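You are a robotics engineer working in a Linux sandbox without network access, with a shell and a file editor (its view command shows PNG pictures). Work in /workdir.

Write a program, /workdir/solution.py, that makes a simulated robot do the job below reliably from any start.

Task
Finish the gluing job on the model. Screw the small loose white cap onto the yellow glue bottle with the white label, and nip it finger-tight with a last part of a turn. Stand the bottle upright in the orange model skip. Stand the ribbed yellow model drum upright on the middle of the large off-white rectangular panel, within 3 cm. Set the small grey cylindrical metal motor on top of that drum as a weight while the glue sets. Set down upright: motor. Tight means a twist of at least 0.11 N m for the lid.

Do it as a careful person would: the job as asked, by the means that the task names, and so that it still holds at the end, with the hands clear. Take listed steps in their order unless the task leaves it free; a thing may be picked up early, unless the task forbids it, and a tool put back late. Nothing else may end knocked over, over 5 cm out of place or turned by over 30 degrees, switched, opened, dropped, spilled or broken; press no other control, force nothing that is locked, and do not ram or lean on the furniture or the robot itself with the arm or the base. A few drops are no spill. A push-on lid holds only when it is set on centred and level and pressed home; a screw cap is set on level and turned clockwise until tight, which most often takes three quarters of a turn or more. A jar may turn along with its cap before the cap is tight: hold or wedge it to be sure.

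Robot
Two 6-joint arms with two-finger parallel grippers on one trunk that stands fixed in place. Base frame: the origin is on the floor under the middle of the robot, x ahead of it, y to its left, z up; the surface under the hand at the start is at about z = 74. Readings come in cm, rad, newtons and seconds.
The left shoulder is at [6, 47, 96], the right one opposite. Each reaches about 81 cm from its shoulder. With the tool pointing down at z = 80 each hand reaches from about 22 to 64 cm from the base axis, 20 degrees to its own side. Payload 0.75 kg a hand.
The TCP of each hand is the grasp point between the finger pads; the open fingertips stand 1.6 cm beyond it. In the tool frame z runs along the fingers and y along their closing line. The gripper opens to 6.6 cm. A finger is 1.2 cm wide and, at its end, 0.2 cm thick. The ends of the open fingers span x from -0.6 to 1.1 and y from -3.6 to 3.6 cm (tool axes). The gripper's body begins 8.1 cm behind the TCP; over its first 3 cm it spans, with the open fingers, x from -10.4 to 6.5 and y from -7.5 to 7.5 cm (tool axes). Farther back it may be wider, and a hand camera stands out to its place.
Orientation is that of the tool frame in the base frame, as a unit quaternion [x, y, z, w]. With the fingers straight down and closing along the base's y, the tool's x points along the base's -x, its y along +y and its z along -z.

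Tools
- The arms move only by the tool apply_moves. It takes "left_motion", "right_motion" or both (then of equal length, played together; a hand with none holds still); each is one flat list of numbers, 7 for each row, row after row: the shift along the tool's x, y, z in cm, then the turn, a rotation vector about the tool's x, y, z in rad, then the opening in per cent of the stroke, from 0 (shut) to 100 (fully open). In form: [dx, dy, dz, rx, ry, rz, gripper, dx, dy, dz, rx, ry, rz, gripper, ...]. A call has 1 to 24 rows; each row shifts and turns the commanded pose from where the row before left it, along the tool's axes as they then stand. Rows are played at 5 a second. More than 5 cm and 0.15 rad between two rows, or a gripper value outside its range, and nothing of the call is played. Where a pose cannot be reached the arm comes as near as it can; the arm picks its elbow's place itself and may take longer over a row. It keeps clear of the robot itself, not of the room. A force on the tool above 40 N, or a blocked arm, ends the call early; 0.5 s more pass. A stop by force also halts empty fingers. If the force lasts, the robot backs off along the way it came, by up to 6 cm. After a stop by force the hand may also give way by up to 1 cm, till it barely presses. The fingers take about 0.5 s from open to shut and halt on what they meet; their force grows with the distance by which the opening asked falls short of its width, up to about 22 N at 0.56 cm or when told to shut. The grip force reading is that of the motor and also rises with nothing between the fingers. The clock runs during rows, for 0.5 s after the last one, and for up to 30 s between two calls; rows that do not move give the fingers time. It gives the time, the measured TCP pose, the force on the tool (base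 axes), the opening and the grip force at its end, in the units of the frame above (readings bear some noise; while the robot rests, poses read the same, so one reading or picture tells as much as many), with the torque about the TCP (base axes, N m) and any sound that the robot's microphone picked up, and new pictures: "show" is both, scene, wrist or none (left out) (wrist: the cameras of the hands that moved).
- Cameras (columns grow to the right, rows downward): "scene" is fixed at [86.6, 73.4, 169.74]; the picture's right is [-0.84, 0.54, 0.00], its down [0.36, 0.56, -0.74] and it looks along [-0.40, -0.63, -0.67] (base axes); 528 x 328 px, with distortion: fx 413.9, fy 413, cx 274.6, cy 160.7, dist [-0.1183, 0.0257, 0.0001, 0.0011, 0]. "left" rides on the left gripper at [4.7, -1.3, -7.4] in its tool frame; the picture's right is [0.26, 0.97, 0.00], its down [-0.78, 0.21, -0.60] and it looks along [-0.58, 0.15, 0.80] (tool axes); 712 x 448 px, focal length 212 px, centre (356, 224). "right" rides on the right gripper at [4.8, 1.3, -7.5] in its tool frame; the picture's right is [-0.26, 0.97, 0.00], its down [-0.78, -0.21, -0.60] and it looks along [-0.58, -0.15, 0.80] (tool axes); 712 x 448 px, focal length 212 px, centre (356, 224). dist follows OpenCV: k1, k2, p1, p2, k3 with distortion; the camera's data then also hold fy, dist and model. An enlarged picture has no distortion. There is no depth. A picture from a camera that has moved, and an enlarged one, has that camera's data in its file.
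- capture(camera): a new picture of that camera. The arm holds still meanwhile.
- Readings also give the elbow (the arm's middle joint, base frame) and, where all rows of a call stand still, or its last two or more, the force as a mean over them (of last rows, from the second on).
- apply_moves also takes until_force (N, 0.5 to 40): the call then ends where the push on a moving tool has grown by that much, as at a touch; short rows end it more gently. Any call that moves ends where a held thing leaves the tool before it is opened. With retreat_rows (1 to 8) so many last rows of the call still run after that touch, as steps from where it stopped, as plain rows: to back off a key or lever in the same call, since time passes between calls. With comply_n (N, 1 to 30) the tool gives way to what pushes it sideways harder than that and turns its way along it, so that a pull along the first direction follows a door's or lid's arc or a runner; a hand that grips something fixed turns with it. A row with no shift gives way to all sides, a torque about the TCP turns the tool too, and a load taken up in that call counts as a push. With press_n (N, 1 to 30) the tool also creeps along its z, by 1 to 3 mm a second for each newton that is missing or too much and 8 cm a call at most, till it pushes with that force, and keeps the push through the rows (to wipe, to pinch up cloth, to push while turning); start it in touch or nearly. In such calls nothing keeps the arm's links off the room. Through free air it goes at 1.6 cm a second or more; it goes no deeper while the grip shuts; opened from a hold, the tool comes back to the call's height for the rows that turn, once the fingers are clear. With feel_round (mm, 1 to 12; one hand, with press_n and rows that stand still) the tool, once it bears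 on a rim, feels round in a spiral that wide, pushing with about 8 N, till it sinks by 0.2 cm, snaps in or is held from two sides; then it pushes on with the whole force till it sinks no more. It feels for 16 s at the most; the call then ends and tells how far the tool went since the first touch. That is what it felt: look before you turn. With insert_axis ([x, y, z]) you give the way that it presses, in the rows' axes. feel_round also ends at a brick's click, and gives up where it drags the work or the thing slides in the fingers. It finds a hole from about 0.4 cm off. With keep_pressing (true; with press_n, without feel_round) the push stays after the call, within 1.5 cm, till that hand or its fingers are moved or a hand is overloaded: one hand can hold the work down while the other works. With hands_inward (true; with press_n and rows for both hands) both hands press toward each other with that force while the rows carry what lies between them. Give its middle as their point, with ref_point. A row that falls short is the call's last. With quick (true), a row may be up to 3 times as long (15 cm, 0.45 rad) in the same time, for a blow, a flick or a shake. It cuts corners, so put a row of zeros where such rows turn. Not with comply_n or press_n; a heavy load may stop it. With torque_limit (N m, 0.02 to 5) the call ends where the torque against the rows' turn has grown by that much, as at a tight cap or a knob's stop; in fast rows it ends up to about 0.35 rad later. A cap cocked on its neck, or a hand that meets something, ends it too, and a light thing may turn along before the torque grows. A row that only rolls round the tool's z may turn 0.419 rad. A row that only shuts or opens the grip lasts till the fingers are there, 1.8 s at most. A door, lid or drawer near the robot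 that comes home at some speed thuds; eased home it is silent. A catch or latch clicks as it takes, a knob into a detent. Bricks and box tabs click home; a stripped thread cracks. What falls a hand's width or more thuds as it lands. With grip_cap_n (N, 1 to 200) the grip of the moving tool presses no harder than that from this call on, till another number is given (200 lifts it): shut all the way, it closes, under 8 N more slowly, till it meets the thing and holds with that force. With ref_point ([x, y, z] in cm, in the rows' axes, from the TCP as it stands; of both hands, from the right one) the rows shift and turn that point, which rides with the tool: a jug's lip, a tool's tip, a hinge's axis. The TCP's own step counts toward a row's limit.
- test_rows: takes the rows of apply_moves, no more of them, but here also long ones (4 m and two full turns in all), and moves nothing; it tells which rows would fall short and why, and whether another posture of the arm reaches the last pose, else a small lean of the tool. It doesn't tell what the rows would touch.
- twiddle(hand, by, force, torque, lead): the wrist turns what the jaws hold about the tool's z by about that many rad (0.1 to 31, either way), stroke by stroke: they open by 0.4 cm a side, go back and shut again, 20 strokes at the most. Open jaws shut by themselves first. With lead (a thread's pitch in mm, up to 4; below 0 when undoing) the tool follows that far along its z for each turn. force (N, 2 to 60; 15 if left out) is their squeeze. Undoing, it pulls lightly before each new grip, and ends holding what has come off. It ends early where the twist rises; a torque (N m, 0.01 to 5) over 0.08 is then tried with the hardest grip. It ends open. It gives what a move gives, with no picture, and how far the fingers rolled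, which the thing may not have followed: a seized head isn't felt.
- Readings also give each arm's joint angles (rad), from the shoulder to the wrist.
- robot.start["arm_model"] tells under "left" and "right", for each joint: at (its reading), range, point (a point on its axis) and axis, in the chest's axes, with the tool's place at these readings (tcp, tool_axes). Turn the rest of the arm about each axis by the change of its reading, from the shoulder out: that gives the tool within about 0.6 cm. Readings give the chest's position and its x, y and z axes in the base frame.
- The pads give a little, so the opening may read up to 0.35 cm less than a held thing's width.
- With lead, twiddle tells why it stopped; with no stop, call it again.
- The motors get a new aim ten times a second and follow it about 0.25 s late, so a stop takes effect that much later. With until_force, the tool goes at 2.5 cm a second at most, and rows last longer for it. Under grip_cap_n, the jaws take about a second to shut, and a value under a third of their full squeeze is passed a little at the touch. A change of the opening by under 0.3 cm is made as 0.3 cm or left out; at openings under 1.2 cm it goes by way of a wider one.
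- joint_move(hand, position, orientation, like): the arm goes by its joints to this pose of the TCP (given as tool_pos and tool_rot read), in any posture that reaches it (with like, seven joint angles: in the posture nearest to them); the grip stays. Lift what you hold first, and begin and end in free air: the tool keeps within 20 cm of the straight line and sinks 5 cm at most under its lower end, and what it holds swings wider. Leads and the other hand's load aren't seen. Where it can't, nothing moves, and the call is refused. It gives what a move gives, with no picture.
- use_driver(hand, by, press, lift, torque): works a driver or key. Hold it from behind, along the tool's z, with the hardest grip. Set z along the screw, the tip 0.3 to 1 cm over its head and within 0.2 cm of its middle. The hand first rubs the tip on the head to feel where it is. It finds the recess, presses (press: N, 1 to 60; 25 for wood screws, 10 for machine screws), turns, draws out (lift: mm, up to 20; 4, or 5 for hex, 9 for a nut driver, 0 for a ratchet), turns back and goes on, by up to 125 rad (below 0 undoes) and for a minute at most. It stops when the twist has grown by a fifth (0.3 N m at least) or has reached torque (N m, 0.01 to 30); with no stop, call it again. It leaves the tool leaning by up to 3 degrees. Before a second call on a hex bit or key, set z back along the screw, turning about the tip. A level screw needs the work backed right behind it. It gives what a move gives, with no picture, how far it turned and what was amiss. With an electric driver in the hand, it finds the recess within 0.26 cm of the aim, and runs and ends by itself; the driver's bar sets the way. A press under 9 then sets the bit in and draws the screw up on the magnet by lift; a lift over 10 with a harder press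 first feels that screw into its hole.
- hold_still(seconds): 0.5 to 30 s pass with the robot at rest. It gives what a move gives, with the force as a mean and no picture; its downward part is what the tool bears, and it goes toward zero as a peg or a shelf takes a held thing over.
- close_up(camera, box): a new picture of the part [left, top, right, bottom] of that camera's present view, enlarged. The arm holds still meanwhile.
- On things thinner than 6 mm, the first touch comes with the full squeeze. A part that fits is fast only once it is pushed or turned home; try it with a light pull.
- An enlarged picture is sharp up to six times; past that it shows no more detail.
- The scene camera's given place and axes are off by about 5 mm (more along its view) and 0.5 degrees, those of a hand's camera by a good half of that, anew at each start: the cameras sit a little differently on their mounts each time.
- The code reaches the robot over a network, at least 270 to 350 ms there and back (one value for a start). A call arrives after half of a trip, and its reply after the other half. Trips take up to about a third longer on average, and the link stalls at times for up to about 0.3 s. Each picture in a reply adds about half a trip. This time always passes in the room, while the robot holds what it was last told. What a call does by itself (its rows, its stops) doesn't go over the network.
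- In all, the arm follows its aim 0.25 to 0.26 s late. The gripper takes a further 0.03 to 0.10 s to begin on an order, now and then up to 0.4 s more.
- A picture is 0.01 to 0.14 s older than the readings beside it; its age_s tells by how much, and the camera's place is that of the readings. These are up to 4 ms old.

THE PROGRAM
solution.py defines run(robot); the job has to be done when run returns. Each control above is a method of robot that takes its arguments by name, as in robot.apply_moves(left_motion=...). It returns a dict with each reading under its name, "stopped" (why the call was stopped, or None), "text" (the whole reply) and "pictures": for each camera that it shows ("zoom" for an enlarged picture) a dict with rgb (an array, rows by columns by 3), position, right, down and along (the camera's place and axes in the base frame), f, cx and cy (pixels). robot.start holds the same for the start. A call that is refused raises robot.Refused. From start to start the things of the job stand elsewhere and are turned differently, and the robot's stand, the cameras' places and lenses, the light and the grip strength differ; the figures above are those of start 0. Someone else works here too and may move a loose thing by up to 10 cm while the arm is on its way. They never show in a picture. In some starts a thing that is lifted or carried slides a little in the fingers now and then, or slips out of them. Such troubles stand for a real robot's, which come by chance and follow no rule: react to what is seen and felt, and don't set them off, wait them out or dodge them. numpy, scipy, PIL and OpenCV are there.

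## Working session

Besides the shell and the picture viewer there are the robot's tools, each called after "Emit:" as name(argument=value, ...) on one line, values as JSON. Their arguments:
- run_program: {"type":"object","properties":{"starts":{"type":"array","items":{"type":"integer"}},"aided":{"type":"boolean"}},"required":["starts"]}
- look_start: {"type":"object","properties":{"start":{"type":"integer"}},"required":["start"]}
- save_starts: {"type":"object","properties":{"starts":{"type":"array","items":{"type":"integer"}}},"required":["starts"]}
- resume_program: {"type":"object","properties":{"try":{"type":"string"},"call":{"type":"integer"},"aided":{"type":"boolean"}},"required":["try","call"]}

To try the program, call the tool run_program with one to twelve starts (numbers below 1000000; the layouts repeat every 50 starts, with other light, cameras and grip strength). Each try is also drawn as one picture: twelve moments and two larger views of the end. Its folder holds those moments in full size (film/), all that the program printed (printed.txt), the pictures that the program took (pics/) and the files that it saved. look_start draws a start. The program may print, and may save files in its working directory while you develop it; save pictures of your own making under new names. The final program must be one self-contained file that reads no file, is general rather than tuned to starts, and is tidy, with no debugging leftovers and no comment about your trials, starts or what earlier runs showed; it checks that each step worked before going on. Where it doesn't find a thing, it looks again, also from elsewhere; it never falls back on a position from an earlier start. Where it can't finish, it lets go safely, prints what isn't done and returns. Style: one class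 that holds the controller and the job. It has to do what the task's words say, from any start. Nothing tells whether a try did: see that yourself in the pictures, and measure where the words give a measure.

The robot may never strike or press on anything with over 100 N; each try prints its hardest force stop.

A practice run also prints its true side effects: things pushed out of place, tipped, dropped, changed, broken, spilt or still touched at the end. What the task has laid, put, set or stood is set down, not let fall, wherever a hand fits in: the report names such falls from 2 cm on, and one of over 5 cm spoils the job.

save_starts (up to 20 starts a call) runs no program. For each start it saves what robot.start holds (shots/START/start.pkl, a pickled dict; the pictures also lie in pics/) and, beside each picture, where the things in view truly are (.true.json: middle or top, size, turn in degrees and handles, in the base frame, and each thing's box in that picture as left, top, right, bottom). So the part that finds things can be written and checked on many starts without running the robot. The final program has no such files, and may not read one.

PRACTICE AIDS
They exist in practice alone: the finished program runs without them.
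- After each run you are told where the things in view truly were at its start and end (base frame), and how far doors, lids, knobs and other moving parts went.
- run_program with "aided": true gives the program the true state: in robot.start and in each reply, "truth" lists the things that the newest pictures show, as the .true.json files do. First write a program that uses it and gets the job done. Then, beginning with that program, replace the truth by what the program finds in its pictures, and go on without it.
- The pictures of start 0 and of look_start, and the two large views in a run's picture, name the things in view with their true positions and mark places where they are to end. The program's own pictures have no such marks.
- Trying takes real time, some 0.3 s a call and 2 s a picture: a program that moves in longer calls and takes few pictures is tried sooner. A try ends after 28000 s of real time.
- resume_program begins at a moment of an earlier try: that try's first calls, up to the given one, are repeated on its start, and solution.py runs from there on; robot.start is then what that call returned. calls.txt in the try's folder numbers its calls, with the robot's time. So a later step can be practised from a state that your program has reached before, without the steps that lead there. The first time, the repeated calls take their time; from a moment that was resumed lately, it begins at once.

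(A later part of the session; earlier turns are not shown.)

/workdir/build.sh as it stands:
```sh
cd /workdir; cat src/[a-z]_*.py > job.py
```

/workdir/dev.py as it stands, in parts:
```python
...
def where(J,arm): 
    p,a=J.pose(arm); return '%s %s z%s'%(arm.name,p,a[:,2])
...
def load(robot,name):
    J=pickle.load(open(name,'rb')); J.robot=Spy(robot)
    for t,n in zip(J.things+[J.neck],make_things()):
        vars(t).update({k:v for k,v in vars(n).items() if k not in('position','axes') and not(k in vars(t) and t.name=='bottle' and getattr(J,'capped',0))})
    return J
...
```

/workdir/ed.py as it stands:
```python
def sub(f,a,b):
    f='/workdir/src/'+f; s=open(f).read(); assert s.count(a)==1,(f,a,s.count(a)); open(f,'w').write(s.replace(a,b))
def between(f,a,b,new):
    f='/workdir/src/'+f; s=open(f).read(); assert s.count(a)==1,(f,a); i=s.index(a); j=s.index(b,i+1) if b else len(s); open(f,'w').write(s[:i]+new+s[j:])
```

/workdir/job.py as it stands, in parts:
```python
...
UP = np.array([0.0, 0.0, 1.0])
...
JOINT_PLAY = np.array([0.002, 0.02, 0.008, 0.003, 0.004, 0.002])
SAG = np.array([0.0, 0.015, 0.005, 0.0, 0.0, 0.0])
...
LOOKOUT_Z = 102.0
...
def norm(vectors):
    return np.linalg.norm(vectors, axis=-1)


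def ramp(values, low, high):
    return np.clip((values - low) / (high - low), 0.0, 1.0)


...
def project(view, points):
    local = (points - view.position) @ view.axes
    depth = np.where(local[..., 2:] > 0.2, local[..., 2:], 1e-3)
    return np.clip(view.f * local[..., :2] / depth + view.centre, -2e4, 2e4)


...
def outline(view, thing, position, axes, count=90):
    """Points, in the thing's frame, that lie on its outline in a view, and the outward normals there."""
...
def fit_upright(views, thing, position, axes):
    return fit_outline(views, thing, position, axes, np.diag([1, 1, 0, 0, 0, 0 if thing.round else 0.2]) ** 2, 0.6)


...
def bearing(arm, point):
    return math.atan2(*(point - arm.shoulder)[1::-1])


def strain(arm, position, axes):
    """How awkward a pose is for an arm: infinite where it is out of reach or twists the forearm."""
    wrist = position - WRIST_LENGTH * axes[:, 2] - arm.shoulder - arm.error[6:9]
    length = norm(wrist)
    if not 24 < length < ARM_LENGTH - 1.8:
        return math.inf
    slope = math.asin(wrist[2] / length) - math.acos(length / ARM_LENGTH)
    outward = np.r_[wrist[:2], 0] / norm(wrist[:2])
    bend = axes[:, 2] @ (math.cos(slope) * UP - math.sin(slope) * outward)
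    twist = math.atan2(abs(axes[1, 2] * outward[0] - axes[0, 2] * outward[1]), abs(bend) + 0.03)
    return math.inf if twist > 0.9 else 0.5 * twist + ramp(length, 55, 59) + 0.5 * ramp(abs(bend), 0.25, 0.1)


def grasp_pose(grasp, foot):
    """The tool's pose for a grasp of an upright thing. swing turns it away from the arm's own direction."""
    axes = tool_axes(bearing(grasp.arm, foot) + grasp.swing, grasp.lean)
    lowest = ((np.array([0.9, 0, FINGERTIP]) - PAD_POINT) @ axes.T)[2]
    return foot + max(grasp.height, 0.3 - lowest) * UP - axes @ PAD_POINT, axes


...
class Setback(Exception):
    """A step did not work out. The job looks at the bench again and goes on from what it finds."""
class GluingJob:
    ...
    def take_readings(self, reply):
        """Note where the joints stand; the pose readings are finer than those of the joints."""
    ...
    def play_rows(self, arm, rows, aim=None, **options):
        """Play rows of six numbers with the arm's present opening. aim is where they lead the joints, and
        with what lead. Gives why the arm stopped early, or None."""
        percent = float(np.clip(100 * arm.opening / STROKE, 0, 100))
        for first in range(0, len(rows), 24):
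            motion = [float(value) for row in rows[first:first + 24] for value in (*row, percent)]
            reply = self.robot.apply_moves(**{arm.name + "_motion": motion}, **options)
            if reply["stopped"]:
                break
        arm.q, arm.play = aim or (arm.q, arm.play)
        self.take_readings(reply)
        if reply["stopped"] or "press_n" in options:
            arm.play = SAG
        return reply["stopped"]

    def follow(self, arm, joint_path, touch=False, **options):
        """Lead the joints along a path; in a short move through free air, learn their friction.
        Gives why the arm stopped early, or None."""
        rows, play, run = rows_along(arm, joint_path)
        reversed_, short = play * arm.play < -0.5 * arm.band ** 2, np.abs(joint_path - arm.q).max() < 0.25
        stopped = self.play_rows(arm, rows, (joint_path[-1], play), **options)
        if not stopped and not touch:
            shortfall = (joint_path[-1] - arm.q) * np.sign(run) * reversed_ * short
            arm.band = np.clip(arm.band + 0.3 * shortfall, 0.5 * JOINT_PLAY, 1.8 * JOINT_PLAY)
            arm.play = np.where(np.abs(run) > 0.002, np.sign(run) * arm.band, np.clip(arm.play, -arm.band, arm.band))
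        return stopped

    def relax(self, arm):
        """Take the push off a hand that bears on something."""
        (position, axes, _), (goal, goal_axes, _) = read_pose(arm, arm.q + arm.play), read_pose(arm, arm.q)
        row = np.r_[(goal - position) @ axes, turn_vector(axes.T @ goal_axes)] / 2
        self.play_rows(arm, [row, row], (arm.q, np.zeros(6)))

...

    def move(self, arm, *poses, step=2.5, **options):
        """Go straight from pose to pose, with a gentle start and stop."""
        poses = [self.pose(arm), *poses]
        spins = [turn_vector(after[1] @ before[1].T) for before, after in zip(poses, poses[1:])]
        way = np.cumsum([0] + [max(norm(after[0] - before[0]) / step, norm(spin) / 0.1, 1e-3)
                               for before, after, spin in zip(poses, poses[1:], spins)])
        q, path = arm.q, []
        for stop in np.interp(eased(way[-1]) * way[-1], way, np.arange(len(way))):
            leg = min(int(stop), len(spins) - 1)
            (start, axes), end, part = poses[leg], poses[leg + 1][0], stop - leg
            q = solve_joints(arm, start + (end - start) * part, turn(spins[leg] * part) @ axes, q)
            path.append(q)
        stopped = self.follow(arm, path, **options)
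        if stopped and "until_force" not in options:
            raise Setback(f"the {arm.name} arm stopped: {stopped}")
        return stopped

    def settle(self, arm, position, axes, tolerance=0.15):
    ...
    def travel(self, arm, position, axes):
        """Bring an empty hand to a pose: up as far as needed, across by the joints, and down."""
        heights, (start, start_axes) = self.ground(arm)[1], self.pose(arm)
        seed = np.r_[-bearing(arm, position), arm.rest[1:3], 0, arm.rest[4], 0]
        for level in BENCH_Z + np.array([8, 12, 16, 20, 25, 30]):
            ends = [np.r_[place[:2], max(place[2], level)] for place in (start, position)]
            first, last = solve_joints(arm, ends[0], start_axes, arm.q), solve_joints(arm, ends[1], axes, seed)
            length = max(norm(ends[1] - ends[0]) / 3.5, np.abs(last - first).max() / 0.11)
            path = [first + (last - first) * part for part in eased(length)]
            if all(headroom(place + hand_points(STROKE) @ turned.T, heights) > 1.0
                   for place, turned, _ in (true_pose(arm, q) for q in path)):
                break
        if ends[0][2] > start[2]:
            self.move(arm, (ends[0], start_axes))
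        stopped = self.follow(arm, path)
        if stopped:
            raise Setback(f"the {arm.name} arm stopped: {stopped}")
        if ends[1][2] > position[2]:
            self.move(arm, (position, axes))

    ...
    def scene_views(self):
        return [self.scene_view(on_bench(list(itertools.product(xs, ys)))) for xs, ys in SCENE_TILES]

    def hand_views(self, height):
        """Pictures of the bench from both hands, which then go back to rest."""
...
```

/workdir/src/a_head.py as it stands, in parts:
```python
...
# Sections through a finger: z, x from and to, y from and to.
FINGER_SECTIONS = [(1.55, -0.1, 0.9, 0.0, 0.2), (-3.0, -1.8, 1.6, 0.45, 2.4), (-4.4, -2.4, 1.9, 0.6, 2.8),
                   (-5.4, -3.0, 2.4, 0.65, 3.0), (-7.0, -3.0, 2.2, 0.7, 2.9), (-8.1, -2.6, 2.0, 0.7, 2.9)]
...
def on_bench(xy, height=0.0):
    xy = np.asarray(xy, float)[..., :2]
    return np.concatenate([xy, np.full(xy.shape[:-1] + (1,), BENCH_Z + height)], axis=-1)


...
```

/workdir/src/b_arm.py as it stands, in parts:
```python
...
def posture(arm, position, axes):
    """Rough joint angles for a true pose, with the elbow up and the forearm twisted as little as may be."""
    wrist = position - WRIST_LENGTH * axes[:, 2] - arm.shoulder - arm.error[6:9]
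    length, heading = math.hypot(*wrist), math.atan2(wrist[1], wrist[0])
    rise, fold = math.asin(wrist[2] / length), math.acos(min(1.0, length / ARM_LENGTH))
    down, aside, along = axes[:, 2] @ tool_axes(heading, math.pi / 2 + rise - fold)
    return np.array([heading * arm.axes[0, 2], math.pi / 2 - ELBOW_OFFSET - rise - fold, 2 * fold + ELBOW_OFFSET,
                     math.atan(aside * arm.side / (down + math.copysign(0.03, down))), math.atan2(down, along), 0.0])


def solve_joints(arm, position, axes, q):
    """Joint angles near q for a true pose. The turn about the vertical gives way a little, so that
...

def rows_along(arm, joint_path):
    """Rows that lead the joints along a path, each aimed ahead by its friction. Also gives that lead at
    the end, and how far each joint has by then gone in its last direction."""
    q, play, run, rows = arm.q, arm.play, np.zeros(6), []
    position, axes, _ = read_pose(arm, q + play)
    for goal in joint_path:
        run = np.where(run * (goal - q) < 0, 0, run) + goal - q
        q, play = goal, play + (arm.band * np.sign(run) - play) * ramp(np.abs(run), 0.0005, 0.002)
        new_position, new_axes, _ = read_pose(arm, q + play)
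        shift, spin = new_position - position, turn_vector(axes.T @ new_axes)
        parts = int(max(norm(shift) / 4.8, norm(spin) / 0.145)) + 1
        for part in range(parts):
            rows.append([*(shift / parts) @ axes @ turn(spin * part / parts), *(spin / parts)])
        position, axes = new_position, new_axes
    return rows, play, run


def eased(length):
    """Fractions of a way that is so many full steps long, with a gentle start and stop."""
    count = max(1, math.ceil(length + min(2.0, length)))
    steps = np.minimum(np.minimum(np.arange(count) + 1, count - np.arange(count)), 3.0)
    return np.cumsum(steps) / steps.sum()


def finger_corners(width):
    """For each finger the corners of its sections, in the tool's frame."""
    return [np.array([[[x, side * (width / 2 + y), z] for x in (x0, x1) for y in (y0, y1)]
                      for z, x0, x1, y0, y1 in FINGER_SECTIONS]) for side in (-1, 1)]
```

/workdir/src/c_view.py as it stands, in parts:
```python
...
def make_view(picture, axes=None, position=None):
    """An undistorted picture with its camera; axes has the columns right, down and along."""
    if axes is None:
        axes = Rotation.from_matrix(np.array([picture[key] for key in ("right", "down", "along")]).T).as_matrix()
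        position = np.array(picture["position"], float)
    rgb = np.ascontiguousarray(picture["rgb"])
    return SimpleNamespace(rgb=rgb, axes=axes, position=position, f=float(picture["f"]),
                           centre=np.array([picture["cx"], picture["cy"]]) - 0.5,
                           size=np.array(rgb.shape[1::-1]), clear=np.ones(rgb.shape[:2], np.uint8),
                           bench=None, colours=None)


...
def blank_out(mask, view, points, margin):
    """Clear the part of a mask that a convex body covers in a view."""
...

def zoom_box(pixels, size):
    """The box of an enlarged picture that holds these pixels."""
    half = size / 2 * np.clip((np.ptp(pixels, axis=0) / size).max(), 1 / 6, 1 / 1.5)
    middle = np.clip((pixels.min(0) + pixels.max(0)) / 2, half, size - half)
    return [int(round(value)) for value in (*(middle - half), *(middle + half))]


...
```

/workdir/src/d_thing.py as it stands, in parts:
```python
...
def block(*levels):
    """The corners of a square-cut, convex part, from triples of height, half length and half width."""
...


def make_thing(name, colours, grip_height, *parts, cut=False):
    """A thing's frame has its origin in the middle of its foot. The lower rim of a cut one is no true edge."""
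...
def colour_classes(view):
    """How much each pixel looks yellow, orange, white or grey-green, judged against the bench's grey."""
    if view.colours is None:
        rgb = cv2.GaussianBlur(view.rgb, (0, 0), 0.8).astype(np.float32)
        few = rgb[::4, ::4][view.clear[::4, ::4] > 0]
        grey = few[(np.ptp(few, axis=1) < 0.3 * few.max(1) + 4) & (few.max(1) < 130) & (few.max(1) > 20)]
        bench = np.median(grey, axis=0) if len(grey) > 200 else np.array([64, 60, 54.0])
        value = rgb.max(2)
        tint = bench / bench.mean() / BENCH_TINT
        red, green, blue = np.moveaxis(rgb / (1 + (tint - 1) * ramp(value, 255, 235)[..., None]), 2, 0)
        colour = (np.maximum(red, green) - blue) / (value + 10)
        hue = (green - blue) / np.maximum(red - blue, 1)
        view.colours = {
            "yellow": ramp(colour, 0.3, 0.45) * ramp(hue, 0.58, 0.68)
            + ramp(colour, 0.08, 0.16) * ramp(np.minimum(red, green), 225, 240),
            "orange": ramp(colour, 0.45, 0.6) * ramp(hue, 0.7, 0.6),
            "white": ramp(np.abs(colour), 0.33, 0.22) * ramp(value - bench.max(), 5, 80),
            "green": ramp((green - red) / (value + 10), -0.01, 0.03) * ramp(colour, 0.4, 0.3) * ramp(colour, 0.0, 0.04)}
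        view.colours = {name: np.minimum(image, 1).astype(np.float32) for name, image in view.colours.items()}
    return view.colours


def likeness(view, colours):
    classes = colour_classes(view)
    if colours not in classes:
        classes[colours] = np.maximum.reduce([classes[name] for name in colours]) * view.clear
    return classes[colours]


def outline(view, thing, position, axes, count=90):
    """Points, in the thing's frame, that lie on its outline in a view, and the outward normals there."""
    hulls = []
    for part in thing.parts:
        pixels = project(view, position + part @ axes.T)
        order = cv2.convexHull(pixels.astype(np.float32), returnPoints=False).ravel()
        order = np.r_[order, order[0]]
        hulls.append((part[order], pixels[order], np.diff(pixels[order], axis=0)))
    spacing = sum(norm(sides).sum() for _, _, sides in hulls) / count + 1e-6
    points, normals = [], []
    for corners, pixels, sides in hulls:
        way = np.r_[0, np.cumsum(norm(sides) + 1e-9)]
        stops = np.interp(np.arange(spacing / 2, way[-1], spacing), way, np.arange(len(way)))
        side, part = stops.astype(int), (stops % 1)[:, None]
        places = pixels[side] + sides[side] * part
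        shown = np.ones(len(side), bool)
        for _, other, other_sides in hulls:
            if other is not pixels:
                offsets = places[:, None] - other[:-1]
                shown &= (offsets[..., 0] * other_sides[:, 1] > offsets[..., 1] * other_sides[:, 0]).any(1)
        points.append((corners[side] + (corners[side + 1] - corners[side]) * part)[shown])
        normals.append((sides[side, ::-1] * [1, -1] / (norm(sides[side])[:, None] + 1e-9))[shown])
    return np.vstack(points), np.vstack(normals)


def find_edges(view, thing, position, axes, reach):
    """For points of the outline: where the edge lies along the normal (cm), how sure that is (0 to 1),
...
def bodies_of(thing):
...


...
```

```bash
cd /workdir && python3 - <<'E'
from ed import *
sub('b_arm.py','math.atan(aside * arm.side /','math.atan(-aside * arm.side /')
between('e_plan.py','def strain(','def grasp_pose(','''def strain(arm, position, axes):
    """How awkward a pose is for an arm: infinite where it is out of reach or twists the forearm."""
    _, shoulder, elbow, twist, bend, _ = posture(arm, position, axes)
    if not 0.68 < elbow < 2.5 or abs(twist) > 0.9 or shoulder > arm.limits[1, 1] - 0.04:
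        return math.inf
    return 0.5 * abs(twist) + ramp(elbow, 1.0, 0.65) + ramp(shoulder, 1.05, 1.25) + 0.5 * ramp(abs(bend), 0.25, 0.1)


''')
sub('b_arm.py','''def finger_corners(''','''def joint_path(first, last, length):
    """An eased way between two postures. Forearm and hand roll only while the wrist is bent, since the
    arm cannot follow that with a straight one."""
    parts = np.tile(eased(length)[:, None], 6)
    rolled = np.cumsum(np.diff(parts[:, 4], prepend=0) * (np.sin(first[4] + (last - first)[4] * parts[:, 4]) ** 2 + 1e-3))
    parts[:, 3] = parts[:, 5] = rolled / rolled[-1]
    return first + (last - first) * parts


def finger_corners(''')
sub('b_arm.py','def rows_along(arm, joint_path):','def rows_along(arm, path):')
sub('b_arm.py','for goal in joint_path:','for goal in path:')
between('g_ctrl.py','    def follow(','    def relax(','''    def follow(self, arm, path, touch=False):
        """Lead the joints along a path; in a short move through free air, learn their friction."""
        rows, play, run = rows_along(arm, path)
        reversed_, short = play * arm.play < -0.5 * arm.band ** 2, np.abs(path - arm.q).max() < 0.25
        stopped = self.play_rows(arm, rows, (path[-1], play))
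        if stopped:
            raise Setback(f"the {arm.name} arm stopped: {stopped}")
        if not touch:
            shortfall = (path[-1] - arm.q) * np.sign(run) * reversed_ * short
            arm.band = np.clip(arm.band + 0.3 * shortfall, 0.5 * JOINT_PLAY, 1.8 * JOINT_PLAY)
            arm.play = np.where(np.abs(run) > 0.002, np.sign(run) * arm.band, np.clip(arm.play, -arm.band, arm.band))

''')
sub('g_ctrl.py','step=2.5, **options):','step=2.5, touch=False):')
sub('g_ctrl.py','''        stopped = self.follow(arm, path, **options)
        if stopped and "until_force" not in options:
            raise Setback(f"the {arm.name} arm stopped: {stopped}")
        return stopped
''','''        self.follow(arm, path, touch)
''')
sub('g_ctrl.py','''        seed = np.r_[-bearing(arm, position), arm.rest[1:3], 0, arm.rest[4], 0]
''','')
sub('g_ctrl.py','''            first, last = solve_joints(arm, ends[0], start_axes, arm.q), solve_joints(arm, ends[1], axes, seed)
            length = max(norm(ends[1] - ends[0]) / 3.5, np.abs(last - first).max() / 0.11)
            path = [first + (last - first) * part for part in eased(length)]
''','''            first = solve_joints(arm, ends[0], start_axes, arm.q)
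            last = solve_joints(arm, ends[1], axes, posture(arm, ends[1], axes))
            path = joint_path(first, last, max(norm(ends[1] - ends[0]) / 3.5, np.abs(last - first).max() / 0.11))
''')
sub('g_ctrl.py','''        stopped = self.follow(arm, path)
        if stopped:
            raise Setback(f"the {arm.name} arm stopped: {stopped}")
''','''        self.follow(arm, path)
''')
sub('g_ctrl.py','''            if reply["stopped"]:
                break
        arm.q, arm.play = aim or (arm.q, arm.play)
        self.take_readings(reply)
        if reply["stopped"] or "press_n" in options:
            arm.play = SAG
        return reply["stopped"]
''','''            stopped = reply["stopped"] or ("out of reach" if "out of reach" in reply["text"] else None)
            if stopped:
                break
        arm.q, arm.play = aim or (arm.q, arm.play)
        self.take_readings(reply)
        if stopped or "press_n" in options:
            arm.play = SAG
        return stopped
''')
E
sh build.sh; grep -n "until_force" job.py; cat > solution.py <<'E'
import sys; sys.path.insert(0,'/workdir')
from dev import *
def run(robot):
    J=load(robot,'/workdir/runs/024_start6/J196.pkl'); R=J.robot
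    v=J.scene_views(); h=J.hand_views(LOOKOUT_Z)
    for x in v+h: x.bench=None
    J.robot=None
    pickle.dump((J,v,h,R.truth),open('views.pkl','wb'))
E
```

```text
(no output)
```

Emit:
resume_program(try="024_start6", call=196, aided=true)

```text
start 6: the program ran to its end; ended at 437 s after 20 calls; force stops 0; side effects: none; picture: runs/029_start6/film.png
truly, at the start (base frame, cm): glue bottle middle [47.5, -5.7, 78.9], turned -99.0 degrees; model skip middle [58.0, -19.5, 76.3], turned 0.0 degrees; yellow model drum middle [32.1, -10.7, 77.1], turned 85.0 degrees; spare floor panel middle [35.2, 15.8, 74.4], turned -59.0 degrees; drive motor middle [40.4, -10.4, 76.8], turned -52.0 degrees; lid middle [49.0, 2.0, 74.8], turned -90.0 degrees; paint brush middle [66.4, 9.1, 74.5], turned 5.0 degrees; yellow duster middle [67.3, -4.4, 74.0], its own corners [[57.3, 6.0, 74.1], [56.7, -13.8, 74.1], [76.6, -14.4, 74.2], [77.2, 5.3, 74.1]], 100% lying open; paint stirrer middle [69.1, 13.4, 74.4], turned -10.0 degrees; spare wheel middle [57.0, -44.5, 75.1], turned -90.0 degrees
truly, at the end (base frame, cm): glue bottle middle [57.5, -19.4, 79.3], turned -117.0 degrees; model skip middle [58.0, -19.5, 76.3], turned 0.0 degrees; yellow model drum middle [33.8, -4.5, 77.1], turned 85.0 degrees; spare floor panel middle [35.2, 15.8, 74.4], turned -59.0 degrees; drive motor middle [40.4, -10.4, 76.8], turned -52.0 degrees; near cab door middle [27.5, -74.5, 89.9], turned to 0.0 degrees (shut 0.0, open 80.0); stray screw middle [51.4, 34.3, 74.2], turned -111.0 degrees; stray screw middle [53.2, -25.7, 74.2], turned -106.0 degrees; spare wheel middle [57.0, -44.5, 75.1], turned -90.0 degrees; far cab door middle [44.9, -74.5, 89.9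], turned to 0.0 degrees (shut 0.0, open 80.0); lid middle [57.5, -19.4, 83.7], turned -103.0 degrees; loading ramp middle [57.0, 47.7, 74.6], turned -90.0 degrees; truck front wheels middle [36.2, -76.5, 78.3], turned to -0.0 degrees (shut 0.0, open 360.0); green battery middle [58.0, -55.0, 75.0], turned -86.0 degrees
truly, parts that move: near cab door turns from 0 (shut) to 80 (open) degrees: 0 at the start, 0 to 0 on the way, 0 at the end; far cab door turns from 0 (shut) to 80 (open) degrees: 0 at the start, 0 to 0 on the way, 0 at the end; truck front wheels turns from 0 (shut) to 360 (open) degrees: -0 at the start, -0 to -0 on the way, -0 at the end
```

```bash
cd /workdir && cat > t15.py <<'E'
from dev import *
J,v,h,T=pickle.load(open('views.pkl','rb'))
def crop(view,th,items,size=360):
    c=project(view,th.position+3*UP); d=(th.position-view.position)@view.axes[:,2]
    r=9*view.f/d; k=size/2/r
    M=np.array([[k,0,size/2-k*c[0]],[0,k,size/2-k*c[1]]])
    im=view.rgb.copy(); im[view.clear==0]//=2
    im=cv2.warpAffine(im,M,(size,size),flags=cv2.INTER_CUBIC)
    for t,pos,ax in items:
        pts,n=outline(view,t,pos,ax,70)
        for p in project(view,pos+pts@ax.T)@M[:,:2].T+M[:,2]: cv2.circle(im,(int(round(p[0])),int(round(p[1]))),1,(255,0,255) if t.round else (0,255,255),-1)
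    return im
if __name__=='__main__':
  J0=pickle.load(open('runs/024_start6/J022.pkl','rb'))
  print(J0.skip.position,J.skip.position,J.bottle.position)
  ims=[]
  for x in v+h:
    fs=[fit_upright([x],t,t.position,t.axes) for t in (J.skip,J.bottle)]
    if not np.isnan(fs[0].score) or not np.isnan(fs[1].score):
        print([(f.position,round(f.score,2)) for f in fs])
        ims.append(crop(x,J.skip,[(t,f.position,f.axes) for t,f in zip((J.skip,J.bottle),fs)]))
  while len(ims)%4: ims.append(ims[0]*0)
  cv2.imwrite('v/a.png',np.vstack([np.hstack(ims[i:i+4]) for i in range(0,len(ims),4)])[...,::-1])
E
python3 t15.py
```

```text
Traceback (most recent call last):
  File "/workdir/t15.py", line 2, in <module>
    J,v,h,T=pickle.load(open('views.pkl','rb'))
                        ~~~~^^^^^^^^^^^^^^^^^^
FileNotFoundError: [Errno 2] No such file or directory: 'views.pkl'
```

View /workdir/v/a.png

```text
The path /workdir/v/a.png does not exist. Please provide a valid path.
```

```bash
cd /workdir && cp runs/029_start6/views.pkl . && python3 t15.py
```

```text
[ 57.78 -19.38  74.  ] [ 57.72 -19.38  74.  ] [ 57.69 -19.32  74.4 ]
[(array([ 57.99, -19.27,  74.  ]), np.float64(0.39)), (array([ 57.44, -19.34,  74.4 ]), np.float64(0.55))]
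[(array([ 57.81, -19.37,  74.  ]), np.float64(0.16)), (array([ 57.24, -19.24,  74.4 ]), np.float64(0.06))]
[(array([ 57.87, -19.37,  74.  ]), np.float64(0.65)), (array([ 57.67, -19.56,  74.4 ]), np.float64(0.65))]
[(array([ 57.84, -19.42,  74.  ]), np.float64(0.64)), (array([ 57.89, -19.51,  74.4 ]), np.float64(0.64))]
[(array([ 57.81, -19.48,  74.  ]), np.float64(0.55)), (array([ 57.8 , -19.29,  74.4 ]), np.float64(0.72))]
[(array([ 57.92, -19.22,  74.  ]), np.float64(0.72)), (array([ 57.73, -19.5 ,  74.4 ]), np.float64(0.73))]
```

View /workdir/v/a.png

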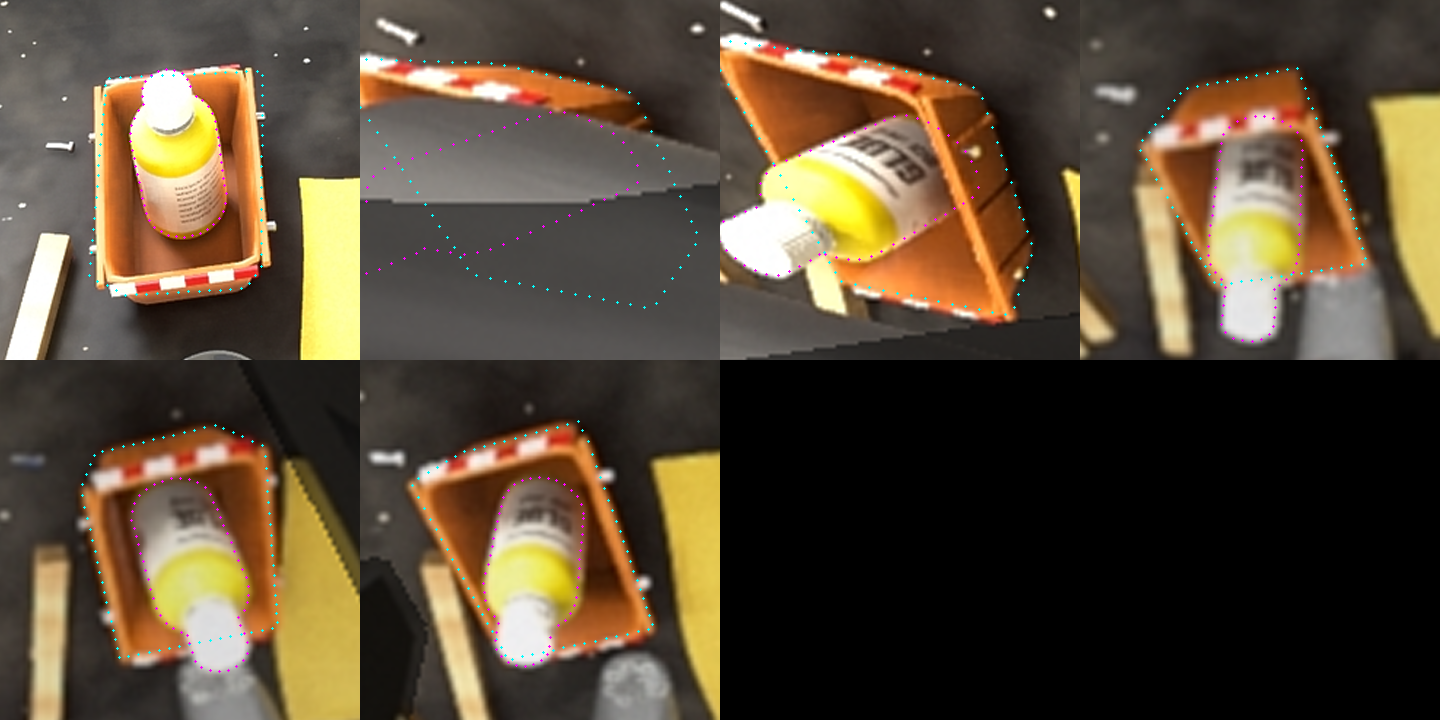

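```bash
cd /workdir && cat > t16.py <<'E'
from dev import *
J,v,h,T=pickle.load(open('views.pkl','rb'))
ims=[]
for x in (h[1],h[2],h[3],h[5]):
    im=x.rgb.copy(); c,_=cv2.findContours(1-x.clear,cv2.RETR_LIST,cv2.CHAIN_APPROX_NONE); cv2.drawContours(im,c,-1,(0,255,255),1); ims.append(im)
cv2.imwrite('v/a.png',np.vstack([np.hstack(ims[:2]),np.hstack(ims[2:])])[...,::-1])
print(T['model skip'],T['glue bottle'],T['lid'])
E
python3 t16.py
```

```text
{'name': 'model skip', 'centre': [58.0, -19.5, 76.3], 'size': [10.8, 8.6, 4.6], 'yaw': 0.0, 'tilt': 0, 'foot_top_z': [74.0, 78.6]} {'name': 'glue bottle', 'centre': [57.5, -19.4, 79.3], 'size': [4.0, 4.0, 9.8], 'yaw': -117.0, 'tilt': 0, 'foot_top_z': [74.4, 84.2]} {'name': 'lid', 'centre': [57.5, -19.4, 83.7], 'size': [2.2, 2.2, 1.6], 'yaw': -103.0, 'tilt': 0, 'foot_top_z': [82.9, 84.5]}
```

View /workdir/v/a.png

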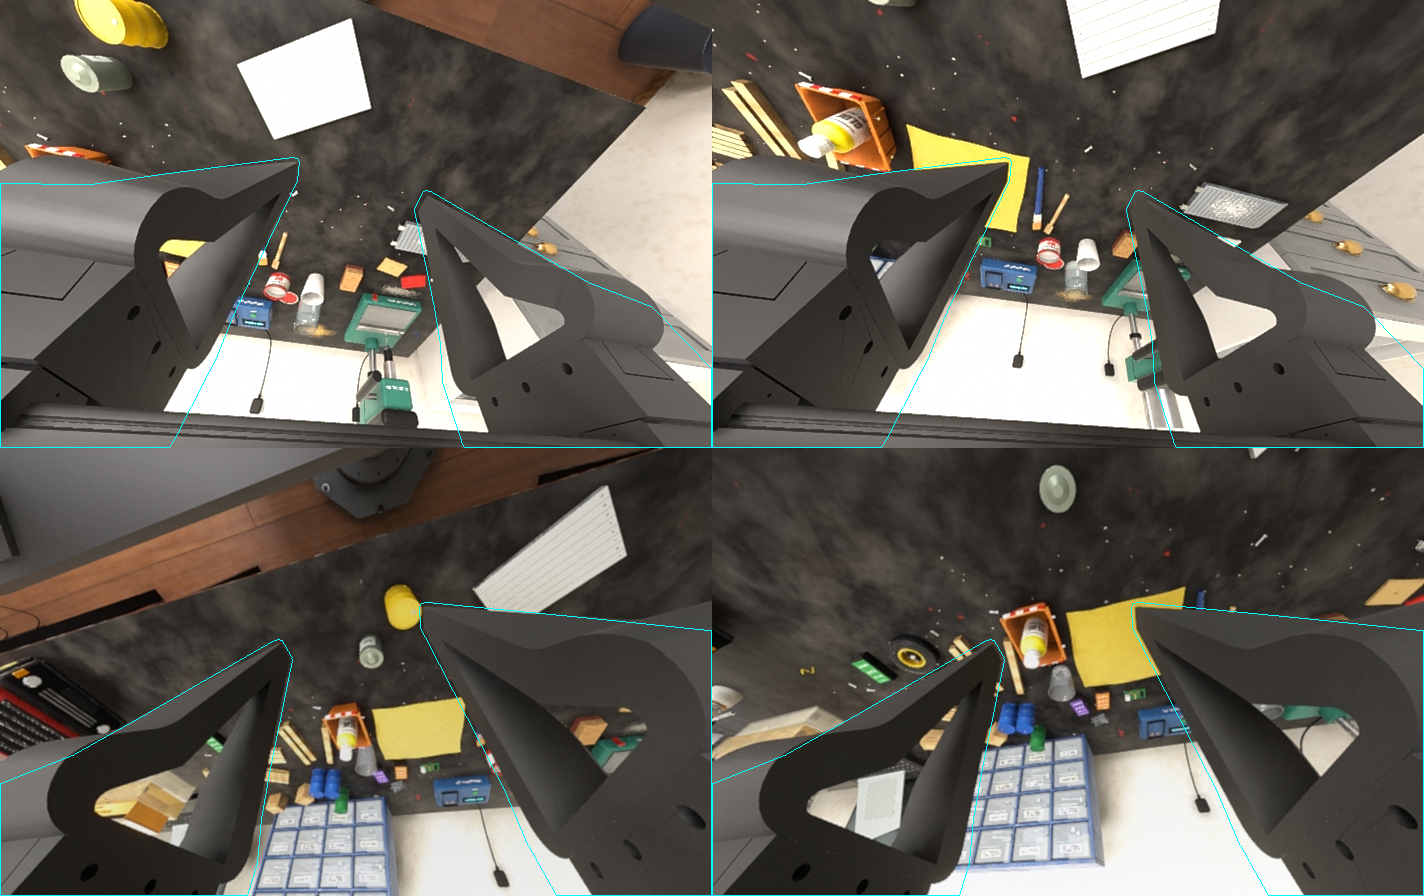

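```bash
cd /workdir && python3 - <<'E'
from ed import *
sub('a_head.py','(-4.4, -2.4, 1.9, 0.6, 2.8)','(-4.3, -2.4, 2.25, 0.6, 2.9)')
sub('c_view.py','''def zoom_box(''','''def masked(view, bodies):
    """A copy of a view without what these convex bodies cover."""
    copy = SimpleNamespace(**{**vars(view), "clear": view.clear.copy(), "colours": colour_classes(view), "likeness": {}})
    for body in bodies:
        blank_out(copy.clear, view, body, 1)
    return copy


def zoom_box(''')
sub('c_view.py','bench=None, colours=None)','bench=None, colours=None, likeness={})')
between('d_thing.py','def likeness(','def outline(','''def likeness(view, colours):
    if colours not in view.likeness:
        view.likeness[colours] = np.maximum.reduce([colour_classes(view)[name] for name in colours]) * view.clear
    return view.likeness[colours]


''')
E
sh build.sh; cat > t17.py <<'E'
from t15 import *
for x in v+h: x.likeness={}; x.colours=None
views=[masked(x,bodies_of(J.bottle)) for x in v+h]
views=[x for x in views if fit_upright([x],J.skip,J.skip.position,J.skip.axes).score>0.3]
def mk(p): return make_thing("skip",("orange","white"),None,block((0,p[0],p[1]),(p[4],p[2],p[3])))
def cost(p):
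    t=mk(p); c=0
    for x in views:
        e=find_edges(x,t,on_bench(p[5:7]),np.eye(3),0.35); c+=np.mean(e.sure*np.exp(-0.5*(e.miss/(0.08+0.5*e.pixel))**2))
    return -c/len(views)
p0=np.array([4,2.85,5.3,3.9,4.5,57.85,-19.4]); print(cost(p0))
r=minimize(cost,p0,method='Nelder-Mead',options={'initial_simplex':p0+0.2*np.vstack([np.zeros(7),np.eye(7)]),'maxfev':600}); print(r.x,r.fun)
t=mk(r.x); ims=[]
for x in views:
    f=fit_upright([x],t,J.skip.position,np.eye(3)); f0=fit_upright([x],J.skip,J.skip.position,np.eye(3)); print(f.position,f.score,f0.position,f0.score); ims.append(crop(x,J.skip,[(t,f.position,f.axes)],480))
while len(ims)%3: ims.append(ims[0]*0)
cv2.imwrite('v/a.png',np.vstack([np.hstack(ims[i:i+3]) for i in range(0,len(ims),3)])[...,::-1])
E
python3 t17.py
```

```text
-0.5006568338757791
[  3.97   2.75   5.42   4.01   4.51  57.83 -19.31] -0.5431851772149916
[ 58.34 -19.75  74.  ] 0.5097869044282362 [ 57.98 -19.26  74.  ] 0.4098595853752299
[ 57.78 -19.27  74.  ] 0.6876898572006626 [ 57.87 -19.37  74.  ] 0.7088558347065828
[ 57.8  -19.33  74.  ] 0.7143839797866713 [ 57.84 -19.41  74.  ] 0.6892022208808033
[ 57.76 -19.36  74.  ] 0.6605560131599278 [ 57.81 -19.48  74.  ] 0.6235309454116328
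[ 57.8  -19.32  74.  ] 0.7088266127423466 [ 57.87 -19.22  74.  ] 0.728942007695233
```

View /workdir/v/a.png

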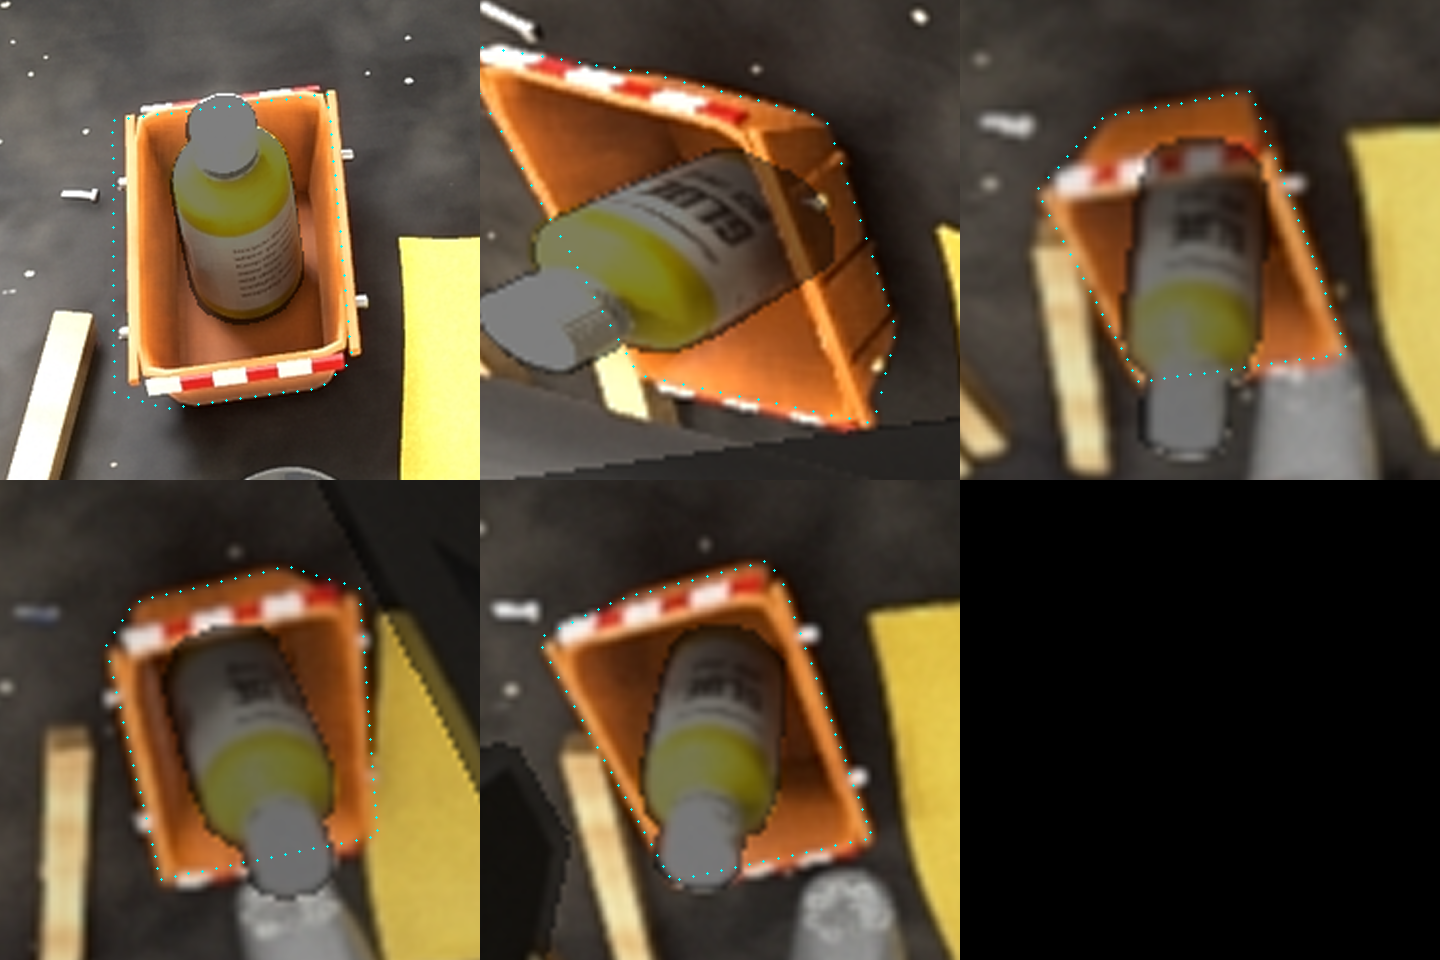

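```bash
cd /workdir && python3 - <<'E'
from ed import *
sub('d_thing.py','''"orange": ramp(colour, 0.45, 0.6) * ramp(hue, 0.7, 0.6),''','''"orange": ramp(colour + 0.25 * ramp(value, 170, 220), 0.45, 0.6) * ramp(hue, 0.7, 0.6),''')
E
sh build.sh; cat > t17.py <<'E'
from t15 import *
for x in v+h: x.likeness={}; x.colours=None
views=[masked(x,bodies_of(J.bottle)) for x in v+h]
views=[x for x in views if fit_upright([x],J.skip,J.skip.position,J.skip.axes).score>0.3]
def mk(p): return make_thing("skip",("orange","white"),None,block((0,p[0],p[1]),(p[4],p[2],p[3]),(p[4],p[7],p[8])))
def cost(p):
    t=mk(p); c=0
    for i,x in enumerate(views):
        e=find_edges(x,t,on_bench(p[5:7]),np.eye(3),0.35); c+=np.mean(e.sure*np.exp(-0.5*(e.miss/(0.08+0.5*e.pixel))**2))*(3 if i==0 else 1)
    return -c/(len(views)+2)
p0=np.array([4,2.75,5.35,3.3,4.5,57.85,-19.35,5.1,3.85]); print(cost(p0))
r=minimize(cost,p0,method='Nelder-Mead',options={'initial_simplex':p0+0.1*np.vstack([np.zeros(9),np.eye(9)]),'maxfev':900}); print(r.x,r.fun)
t=mk(r.x); ims=[]
for x in views:
    f=fit_upright([x],t,J.skip.position,np.eye(3)); f0=fit_upright([x],J.skip,J.skip.position,np.eye(3)); print(f.position,f.score,f0.position,f0.score); ims.append(crop(x,J.skip,[(t,f.position,f.axes)],480))
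while len(ims)%3: ims.append(ims[0]*0)
cv2.imwrite('v/a.png',np.vstack([np.hstack(ims[i:i+3]) for i in range(0,len(ims),3)])[...,::-1])
E
python3 t17.py
```

```text
-0.4741363514157703
[  3.98   2.85   5.36   3.25   4.59  57.85 -19.37   4.95   3.97] -0.5651535017114462
[ 57.87 -19.38  74.  ] 0.7131944757729216 [ 57.74 -19.34  74.  ] 0.5452738013781446
[ 57.79 -19.31  74.  ] 0.7702400294598616 [ 57.82 -19.38  74.  ] 0.7437652955373639
[ 57.8  -19.38  74.  ] 0.801017968124017 [ 57.86 -19.4   74.  ] 0.7326078580892921
[ 57.78 -19.39  74.  ] 0.641394172417591 [ 57.81 -19.48  74.  ] 0.5742179654728068
[ 57.97 -19.27  74.  ] 0.6979955163283675 [ 57.83 -19.23  74.  ] 0.6911630001891768
```

```bash
cd /workdir && for s in 1 4; do cut -c1-700 runs/024_start$s/printed.txt; grep -B14 -A6 "left the tool" runs/024_start$s/log.txt | grep -v "^  File" | cut -c1-220 | head -24; done
```

```text
bottle r l0 c0.1 [40. -6.]>[34. -6.] | cap r l20 c2.0 [49.  2.]>[ 42. -14.] | !! carry @55: the right arm stopped: stopped in row 4 (right hand): the held thing left the tool; the commanded pose is now the measured one | take_stock@65 | cap r l28 c2.0 [48.  3.]>[ 44. -14.] | !! pick_up @68: the cap has been moved | take_stock@75 | cap r l20 c1.7 [47.  2.]>[ 42. -14.] | set_cap_on@128 | tighten@159 | bottle r l10 c0.8 [34. -6.]>[ 57. -19.] | drum l l28 c2.1 [ 29. -15.]>[39. 17.] | motor l l28 c2.3 [47. -7.]>[39. 17.] | take_stock@263
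open: []
saved J042.pkl at call 42
== cap_bottle  call 42 t 86.0
== transfer cap   call 42 t 86.0
   cap r l20 c2.0 [49.  2.]>[ 42. -14.]
== pick_up cap  call 42 t 86.0
  look 7 call 45 right [48.42  2.15 80.14] shift [-0.06 -0.02 -0.1 ] 0.2deg
    seen cap [48.58  2.3  74.  ] d [0.02 0.03] true [49.0, 2.0, 74.8]
  look 8 call 47 right [48.51  2.21 77.15] shift [ 0.05 -0.03  0.  ] 0.3deg
    seen cap [48.57  2.33 74.  ] d [-0.01  0.03] true [49.0, 2.0, 74.8]
      truth 53 lid [48.9, 1.9, 74.8] > [48.8, 1.8, 76.5] tilt 1
  look 9 call 54 right [48.56  2.24 78.87] shift [-0.01  0.    0.09] 0.2deg
    load cap [1.25 0.02 2.84] d [0.11 0.02 0.01] tilt [-0.4   0.68] z 75.78 true [75.8, 77.4] 1 score 0.97 w 2.04
== carry   call 54 t 106.7
      truth 55 lid [48.8, 1.8, 76.6] > [47.6, 1.6, 74.8] tilt 0
      call 55 apply_moves STOP stopped in row 4 (right hand): the held thing left the tool; the commanded pose is now the measured one []
!! carry @55: the right arm stopped: stopped in row 4 (right hand): the held thing left the tool; the commanded pose is now the measured one
Traceback (most recent call last):
job.Setback: the right arm stopped: stopped in row 4 (right hand): the held thing left the tool; the commanded pose is now the measured one
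Setback: the right arm stopped: stopped in row 4 (right hand): the held thing left the tool; the commanded pose is now the measured one
cap r l35 c3.6 [49.  7.]>[ 44. -22.] | !! carry @41: the right arm stopped: stopped in row 6 (right hand): the held thing left the tool; the commanded pose is now the measured one | take_stock@51 | !! pick_up @62: the cap has been moved | take_stock@74 | set_cap_on@99 | tighten@133 | bottle r l20 c1.0 [45. -7.]>[ 58. -15.] | drum r l42 c2.2 [ 34. -15.]>[36. 14.] | motor l l0 c0.0 [30.  3.]>[36. 14.] | take_stock@219
open: []
      truth 33 lid [48.9, 7.2, 75.0] > [48.9, 7.1, 76.6] tilt 2
  look 3 call 34 right [48.96  6.97 79.  ] shift [-0.01 -0.    0.04] 0.1deg
    load cap [1.89 0.02 2.61] d [-0.17  0.02 -0.03] tilt [-0.4   0.58] z 75.77 true [75.8, 77.5] 2 score 0.99 w 2.0
== carry   call 34 t 67.8
      truth 35 lid [48.9, 7.1, 76.6] > [41.7, -1.3, 81.3] tilt 2
  look 4 call 36 right [41.79 -1.61 83.69] shift [ 0.01 -0.01  0.  ] 0.1deg
    load cap [1.9  0.02 2.6 ] d [ 0.01  0.01 -0.02] tilt [ 0.5  -0.07] z 80.47 true [80.4, 82.2] 2 score 0.99 w 2.0
      truth 37 lid [41.7, -1.4, 81.3] > [35.5, -8.1, 79.4] tilt 3
  look 5 call 38 right [35.66 -8.42 81.81] shift [ 0.12 -0.01  0.02] 0.1deg
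    load cap [1.91 0.03 2.59] d [ 0.    0.   -0.01] tilt [0.56 0.15] z 78.60 true [78.6, 80.3] 3 score 0.99 w 2.0
      truth 39 lid [35.5, -8.1, 79.4] > [43.7, -14.6, 78.4] tilt 2
  look 6 call 40 right [ 43.87 -14.78  80.86] shift [-0.04 -0.02  0.07] 0.2deg
    load cap [1.91 0.03 2.58] d [ 0.01  0.   -0.01] tilt [-0.13  0.52] z 77.65 true [77.6, 79.3] 2 score 0.99 w 2.0
      truth 41 lid [43.7, -14.6, 78.5] > [42.9, -18.9, 74.8] tilt 0
      call 41 apply_moves STOP stopped in row 6 (right hand): the held thing left the tool; the commanded pose is now the measured one []
!! carry @41: the right arm stopped: stopped in row 6 (right hand): the held thing left the tool; the commanded pose is now the measured one
Traceback (most recent call last):
job.Setback: the right arm stopped: stopped in row 6 (right hand): the held thing left the tool; the commanded pose is now the measured one
Setback: the right arm stopped: stopped in row 6 (right hand): the held thing left the tool; the commanded pose is now the measured one
```

```bash
cd /workdir && cut -c1-900 runs/024_start7/printed.txt; grep -v "^  File" runs/024_start7/log.txt | sed -n '/== hold_bottle/,+26p' | cut -c1-200 | head -32; python3 - <<'E'
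import sys; sys.path.insert(0,'/workdir')
from dev import *
import glob
for f in sorted(glob.glob('runs/024_start7/J*.pkl'))[:6]:
    J=pickle.load(open(f,'rb')); print(f,J.left.q,J.right.q,J.left.play*100,J.right.play*100)
E
```

```text
cap r l10 c1.5 [49. -3.]>[ 42. -24.] | !! set_cap_on @82: the bottle is not where it was | take_stock@121 | set_cap_on@165 | tighten@190 | bottle r l0 c0.2 [ 44. -13.]>[ 58. -25.] | drum l l28 c2.1 [ 34. -13.]>[35. 15.] | motor l l0 c0.0 [29. -2.]>[35. 15.] | take_stock@274
open: []
== hold_bottle  call 49 t 91.4
  look 9 call 51 left [40.37 -7.52 87.16] shift [ 0.29 -0.1   0.1 ] 0.3deg
    seen bottle [ 43.4  -12.52  74.  ] d [ 0.02 -0.03] true [43.2, -12.4, 78.9]
    neck call 56 [ 43.46 -12.81  73.91] d [ 0.05 -0.29 -0.09] score 0.89 cam [39.47 -4.39 80.27]
    neck call 58 [ 43.53 -12.83  73.88] d [ 0.08 -0.01 -0.03] score 0.96 cam [39.57 -4.62 77.62]
== pick_up cap  call 63 t 114.0
  look 12 call 66 right [ 42.33 -23.84  80.02] shift [-0.02 -0.02  0.01] 0.0deg
    seen cap [ 42.13 -24.    74.  ] d [-0.  0.] true [41.9, -24.0, 74.8]
  look 13 call 68 right [ 42.34 -23.91  76.61] shift [-0.03 -0.05  0.02] 0.0deg
    seen cap [ 42.13 -24.01  74.  ] d [ 0.   -0.01] true [41.9, -24.0, 74.8]
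      truth 71 lid [41.8, -23.9, 74.8] > [41.8, -24.0, 76.7] tilt 0
  look 14 call 72 right [ 42.08 -24.    77.63] shift [ 0.01  0.04 -0.01] 0.1deg
    load cap [0.01 0.   1.71] d [0.05 0.   0.03] tilt [-0.   -0.03] z 75.92 true [75.9, 77.5] 0 score 0.90 w 2.02
== carry   bottle call 72 t 126.9
      truth 73 lid [41.9, -24.0, 76.7] > [42.8, -17.4, 86.0] tilt 0
  look 15 call 74 right [ 43.01 -17.44  86.88] shift [ 0.01 -0.12  0.01] 0.2deg
    load cap [0.01 0.   1.7 ] d [ 0.   -0.   -0.01] tilt [-0.24  0.38] z 85.19 true [85.2, 86.8] 0 score 0.94 w 2.02
      truth 75 lid [42.8, -17.4, 86.0] > [43.1, -12.6, 88.6] tilt 0
  look 16 call 76 right [ 43.33 -12.68  89.42] shift [-0.02 -0.05 -0.03] 0.2deg
    load cap [-0.   -0.    1.71] d [-0.01 -0.    0.01] tilt [-0.24  0.21] z 87.71 true [87.8, 89.4] 0 score 0.94 w 2.02
    seen bottle [ 43.54 -13.09  74.  ] d [ 0.14 -0.57] true [43.3, -12.6, 79.8]
== set_cap_on  call 76 t 134.0
      truth 77 lid [43.1, -12.6, 88.6] > [43.4, -12.8, 85.4] tilt 0
  look 17 call 78 right [ 43.55 -12.88  86.27] shift [-0.03  0.02  0.03] 0.1deg
    load cap [-0.    0.    1.71] d [ 0.  0. -0.] tilt [ 0.25 -0.16] z 84.57 true [84.6, 86.2] 0 score 0.88 w 2.02
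    seen bottle [ 43.64 -13.    74.  ] d [0.1  0.09] true [43.4, -12.5, 79.7]
  look 18 call 82 right [ 43.01 -12.54  85.18] shift [ 0.03 -0.   -0.02] 0.2deg
== hold_bottle  call 121 t 228.1
  look 30 call 123 left [40.7  -8.06 87.24] shift [0.12 0.04 0.03] 0.2deg
    seen bottle [ 43.66 -13.13  74.  ] d [-0.01 -0.01] true [43.5, -13.0, 78.9]
    neck call 128 [ 43.77 -13.46  73.81] d [ 0.11 -0.33 -0.19] score 0.87 cam [39.82 -5.1  79.98]
    neck call 130 [ 43.79 -13.43  73.82] d [0.02 0.03 0.01] score 0.95 cam [40.01 -5.21 77.71]
runs/024_start7/J022.pkl [ 0.36 -0.57  2.28  0.01  1.4  -0.01] [ 0.36 -0.56  2.28  0.01  1.4  -0.01] [ 0.   -1.59  0.3   0.21 -0.29  0.8 ] [-0.2 -2.   0.8  0.3 -0.4 -0.2]
runs/024_start7/J047.pkl [ 0.36 -0.58  2.28  0.02  1.4  -0.01] [ 0.6   0.4   1.98 -0.04  0.52  0.07] [ 0.16 -1.14  0.26  0.1  -0.32  0.79] [-0.14 -2.53 -0.89  0.58  0.91 -0.04]
runs/024_start7/J082.pkl [ 0.92  1.07  1.27 -0.56 -0.63  0.47] [ 0.79  0.62  1.35 -0.04  1.11  1.5 ] [-0.47 -1.2  -0.97  0.03 -0.18  0.72] [-0.31 -1.94  1.3  -0.17 -0.53 -0.29]
runs/024_start7/J101.pkl [ 0.77  0.52  1.6  -0.51 -0.02  0.51] [ 0.43 -0.62  2.32 -0.04  1.37  0.09] [-0.26 -1.96  0.89  0.33  0.43 -0.2 ] [-0.3  -1.56  0.78 -0.05  0.42  0.11]
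runs/024_start7/J121.pkl [ 0.35 -0.57  2.27  0.02  1.43  0.07] [ 0.42 -0.62  2.31 -0.02  1.36  0.08] [ 0.14 -1.37  0.21 -0.01 -0.08  0.02] [-0.31 -1.89  1.3   0.21 -0.53 -0.26]
runs/024_start7/J200.pkl [ 0.35 -0.57  2.27  0.02  1.44  0.08] [ 0.38 -0.62  2.3  -0.02  1.35  0.03] [-0.26 -1.94  0.41  0.15  0.41 -0.1 ] [-0.14 -1.68 -0.11 -0.23  0.64 -0.06]
```

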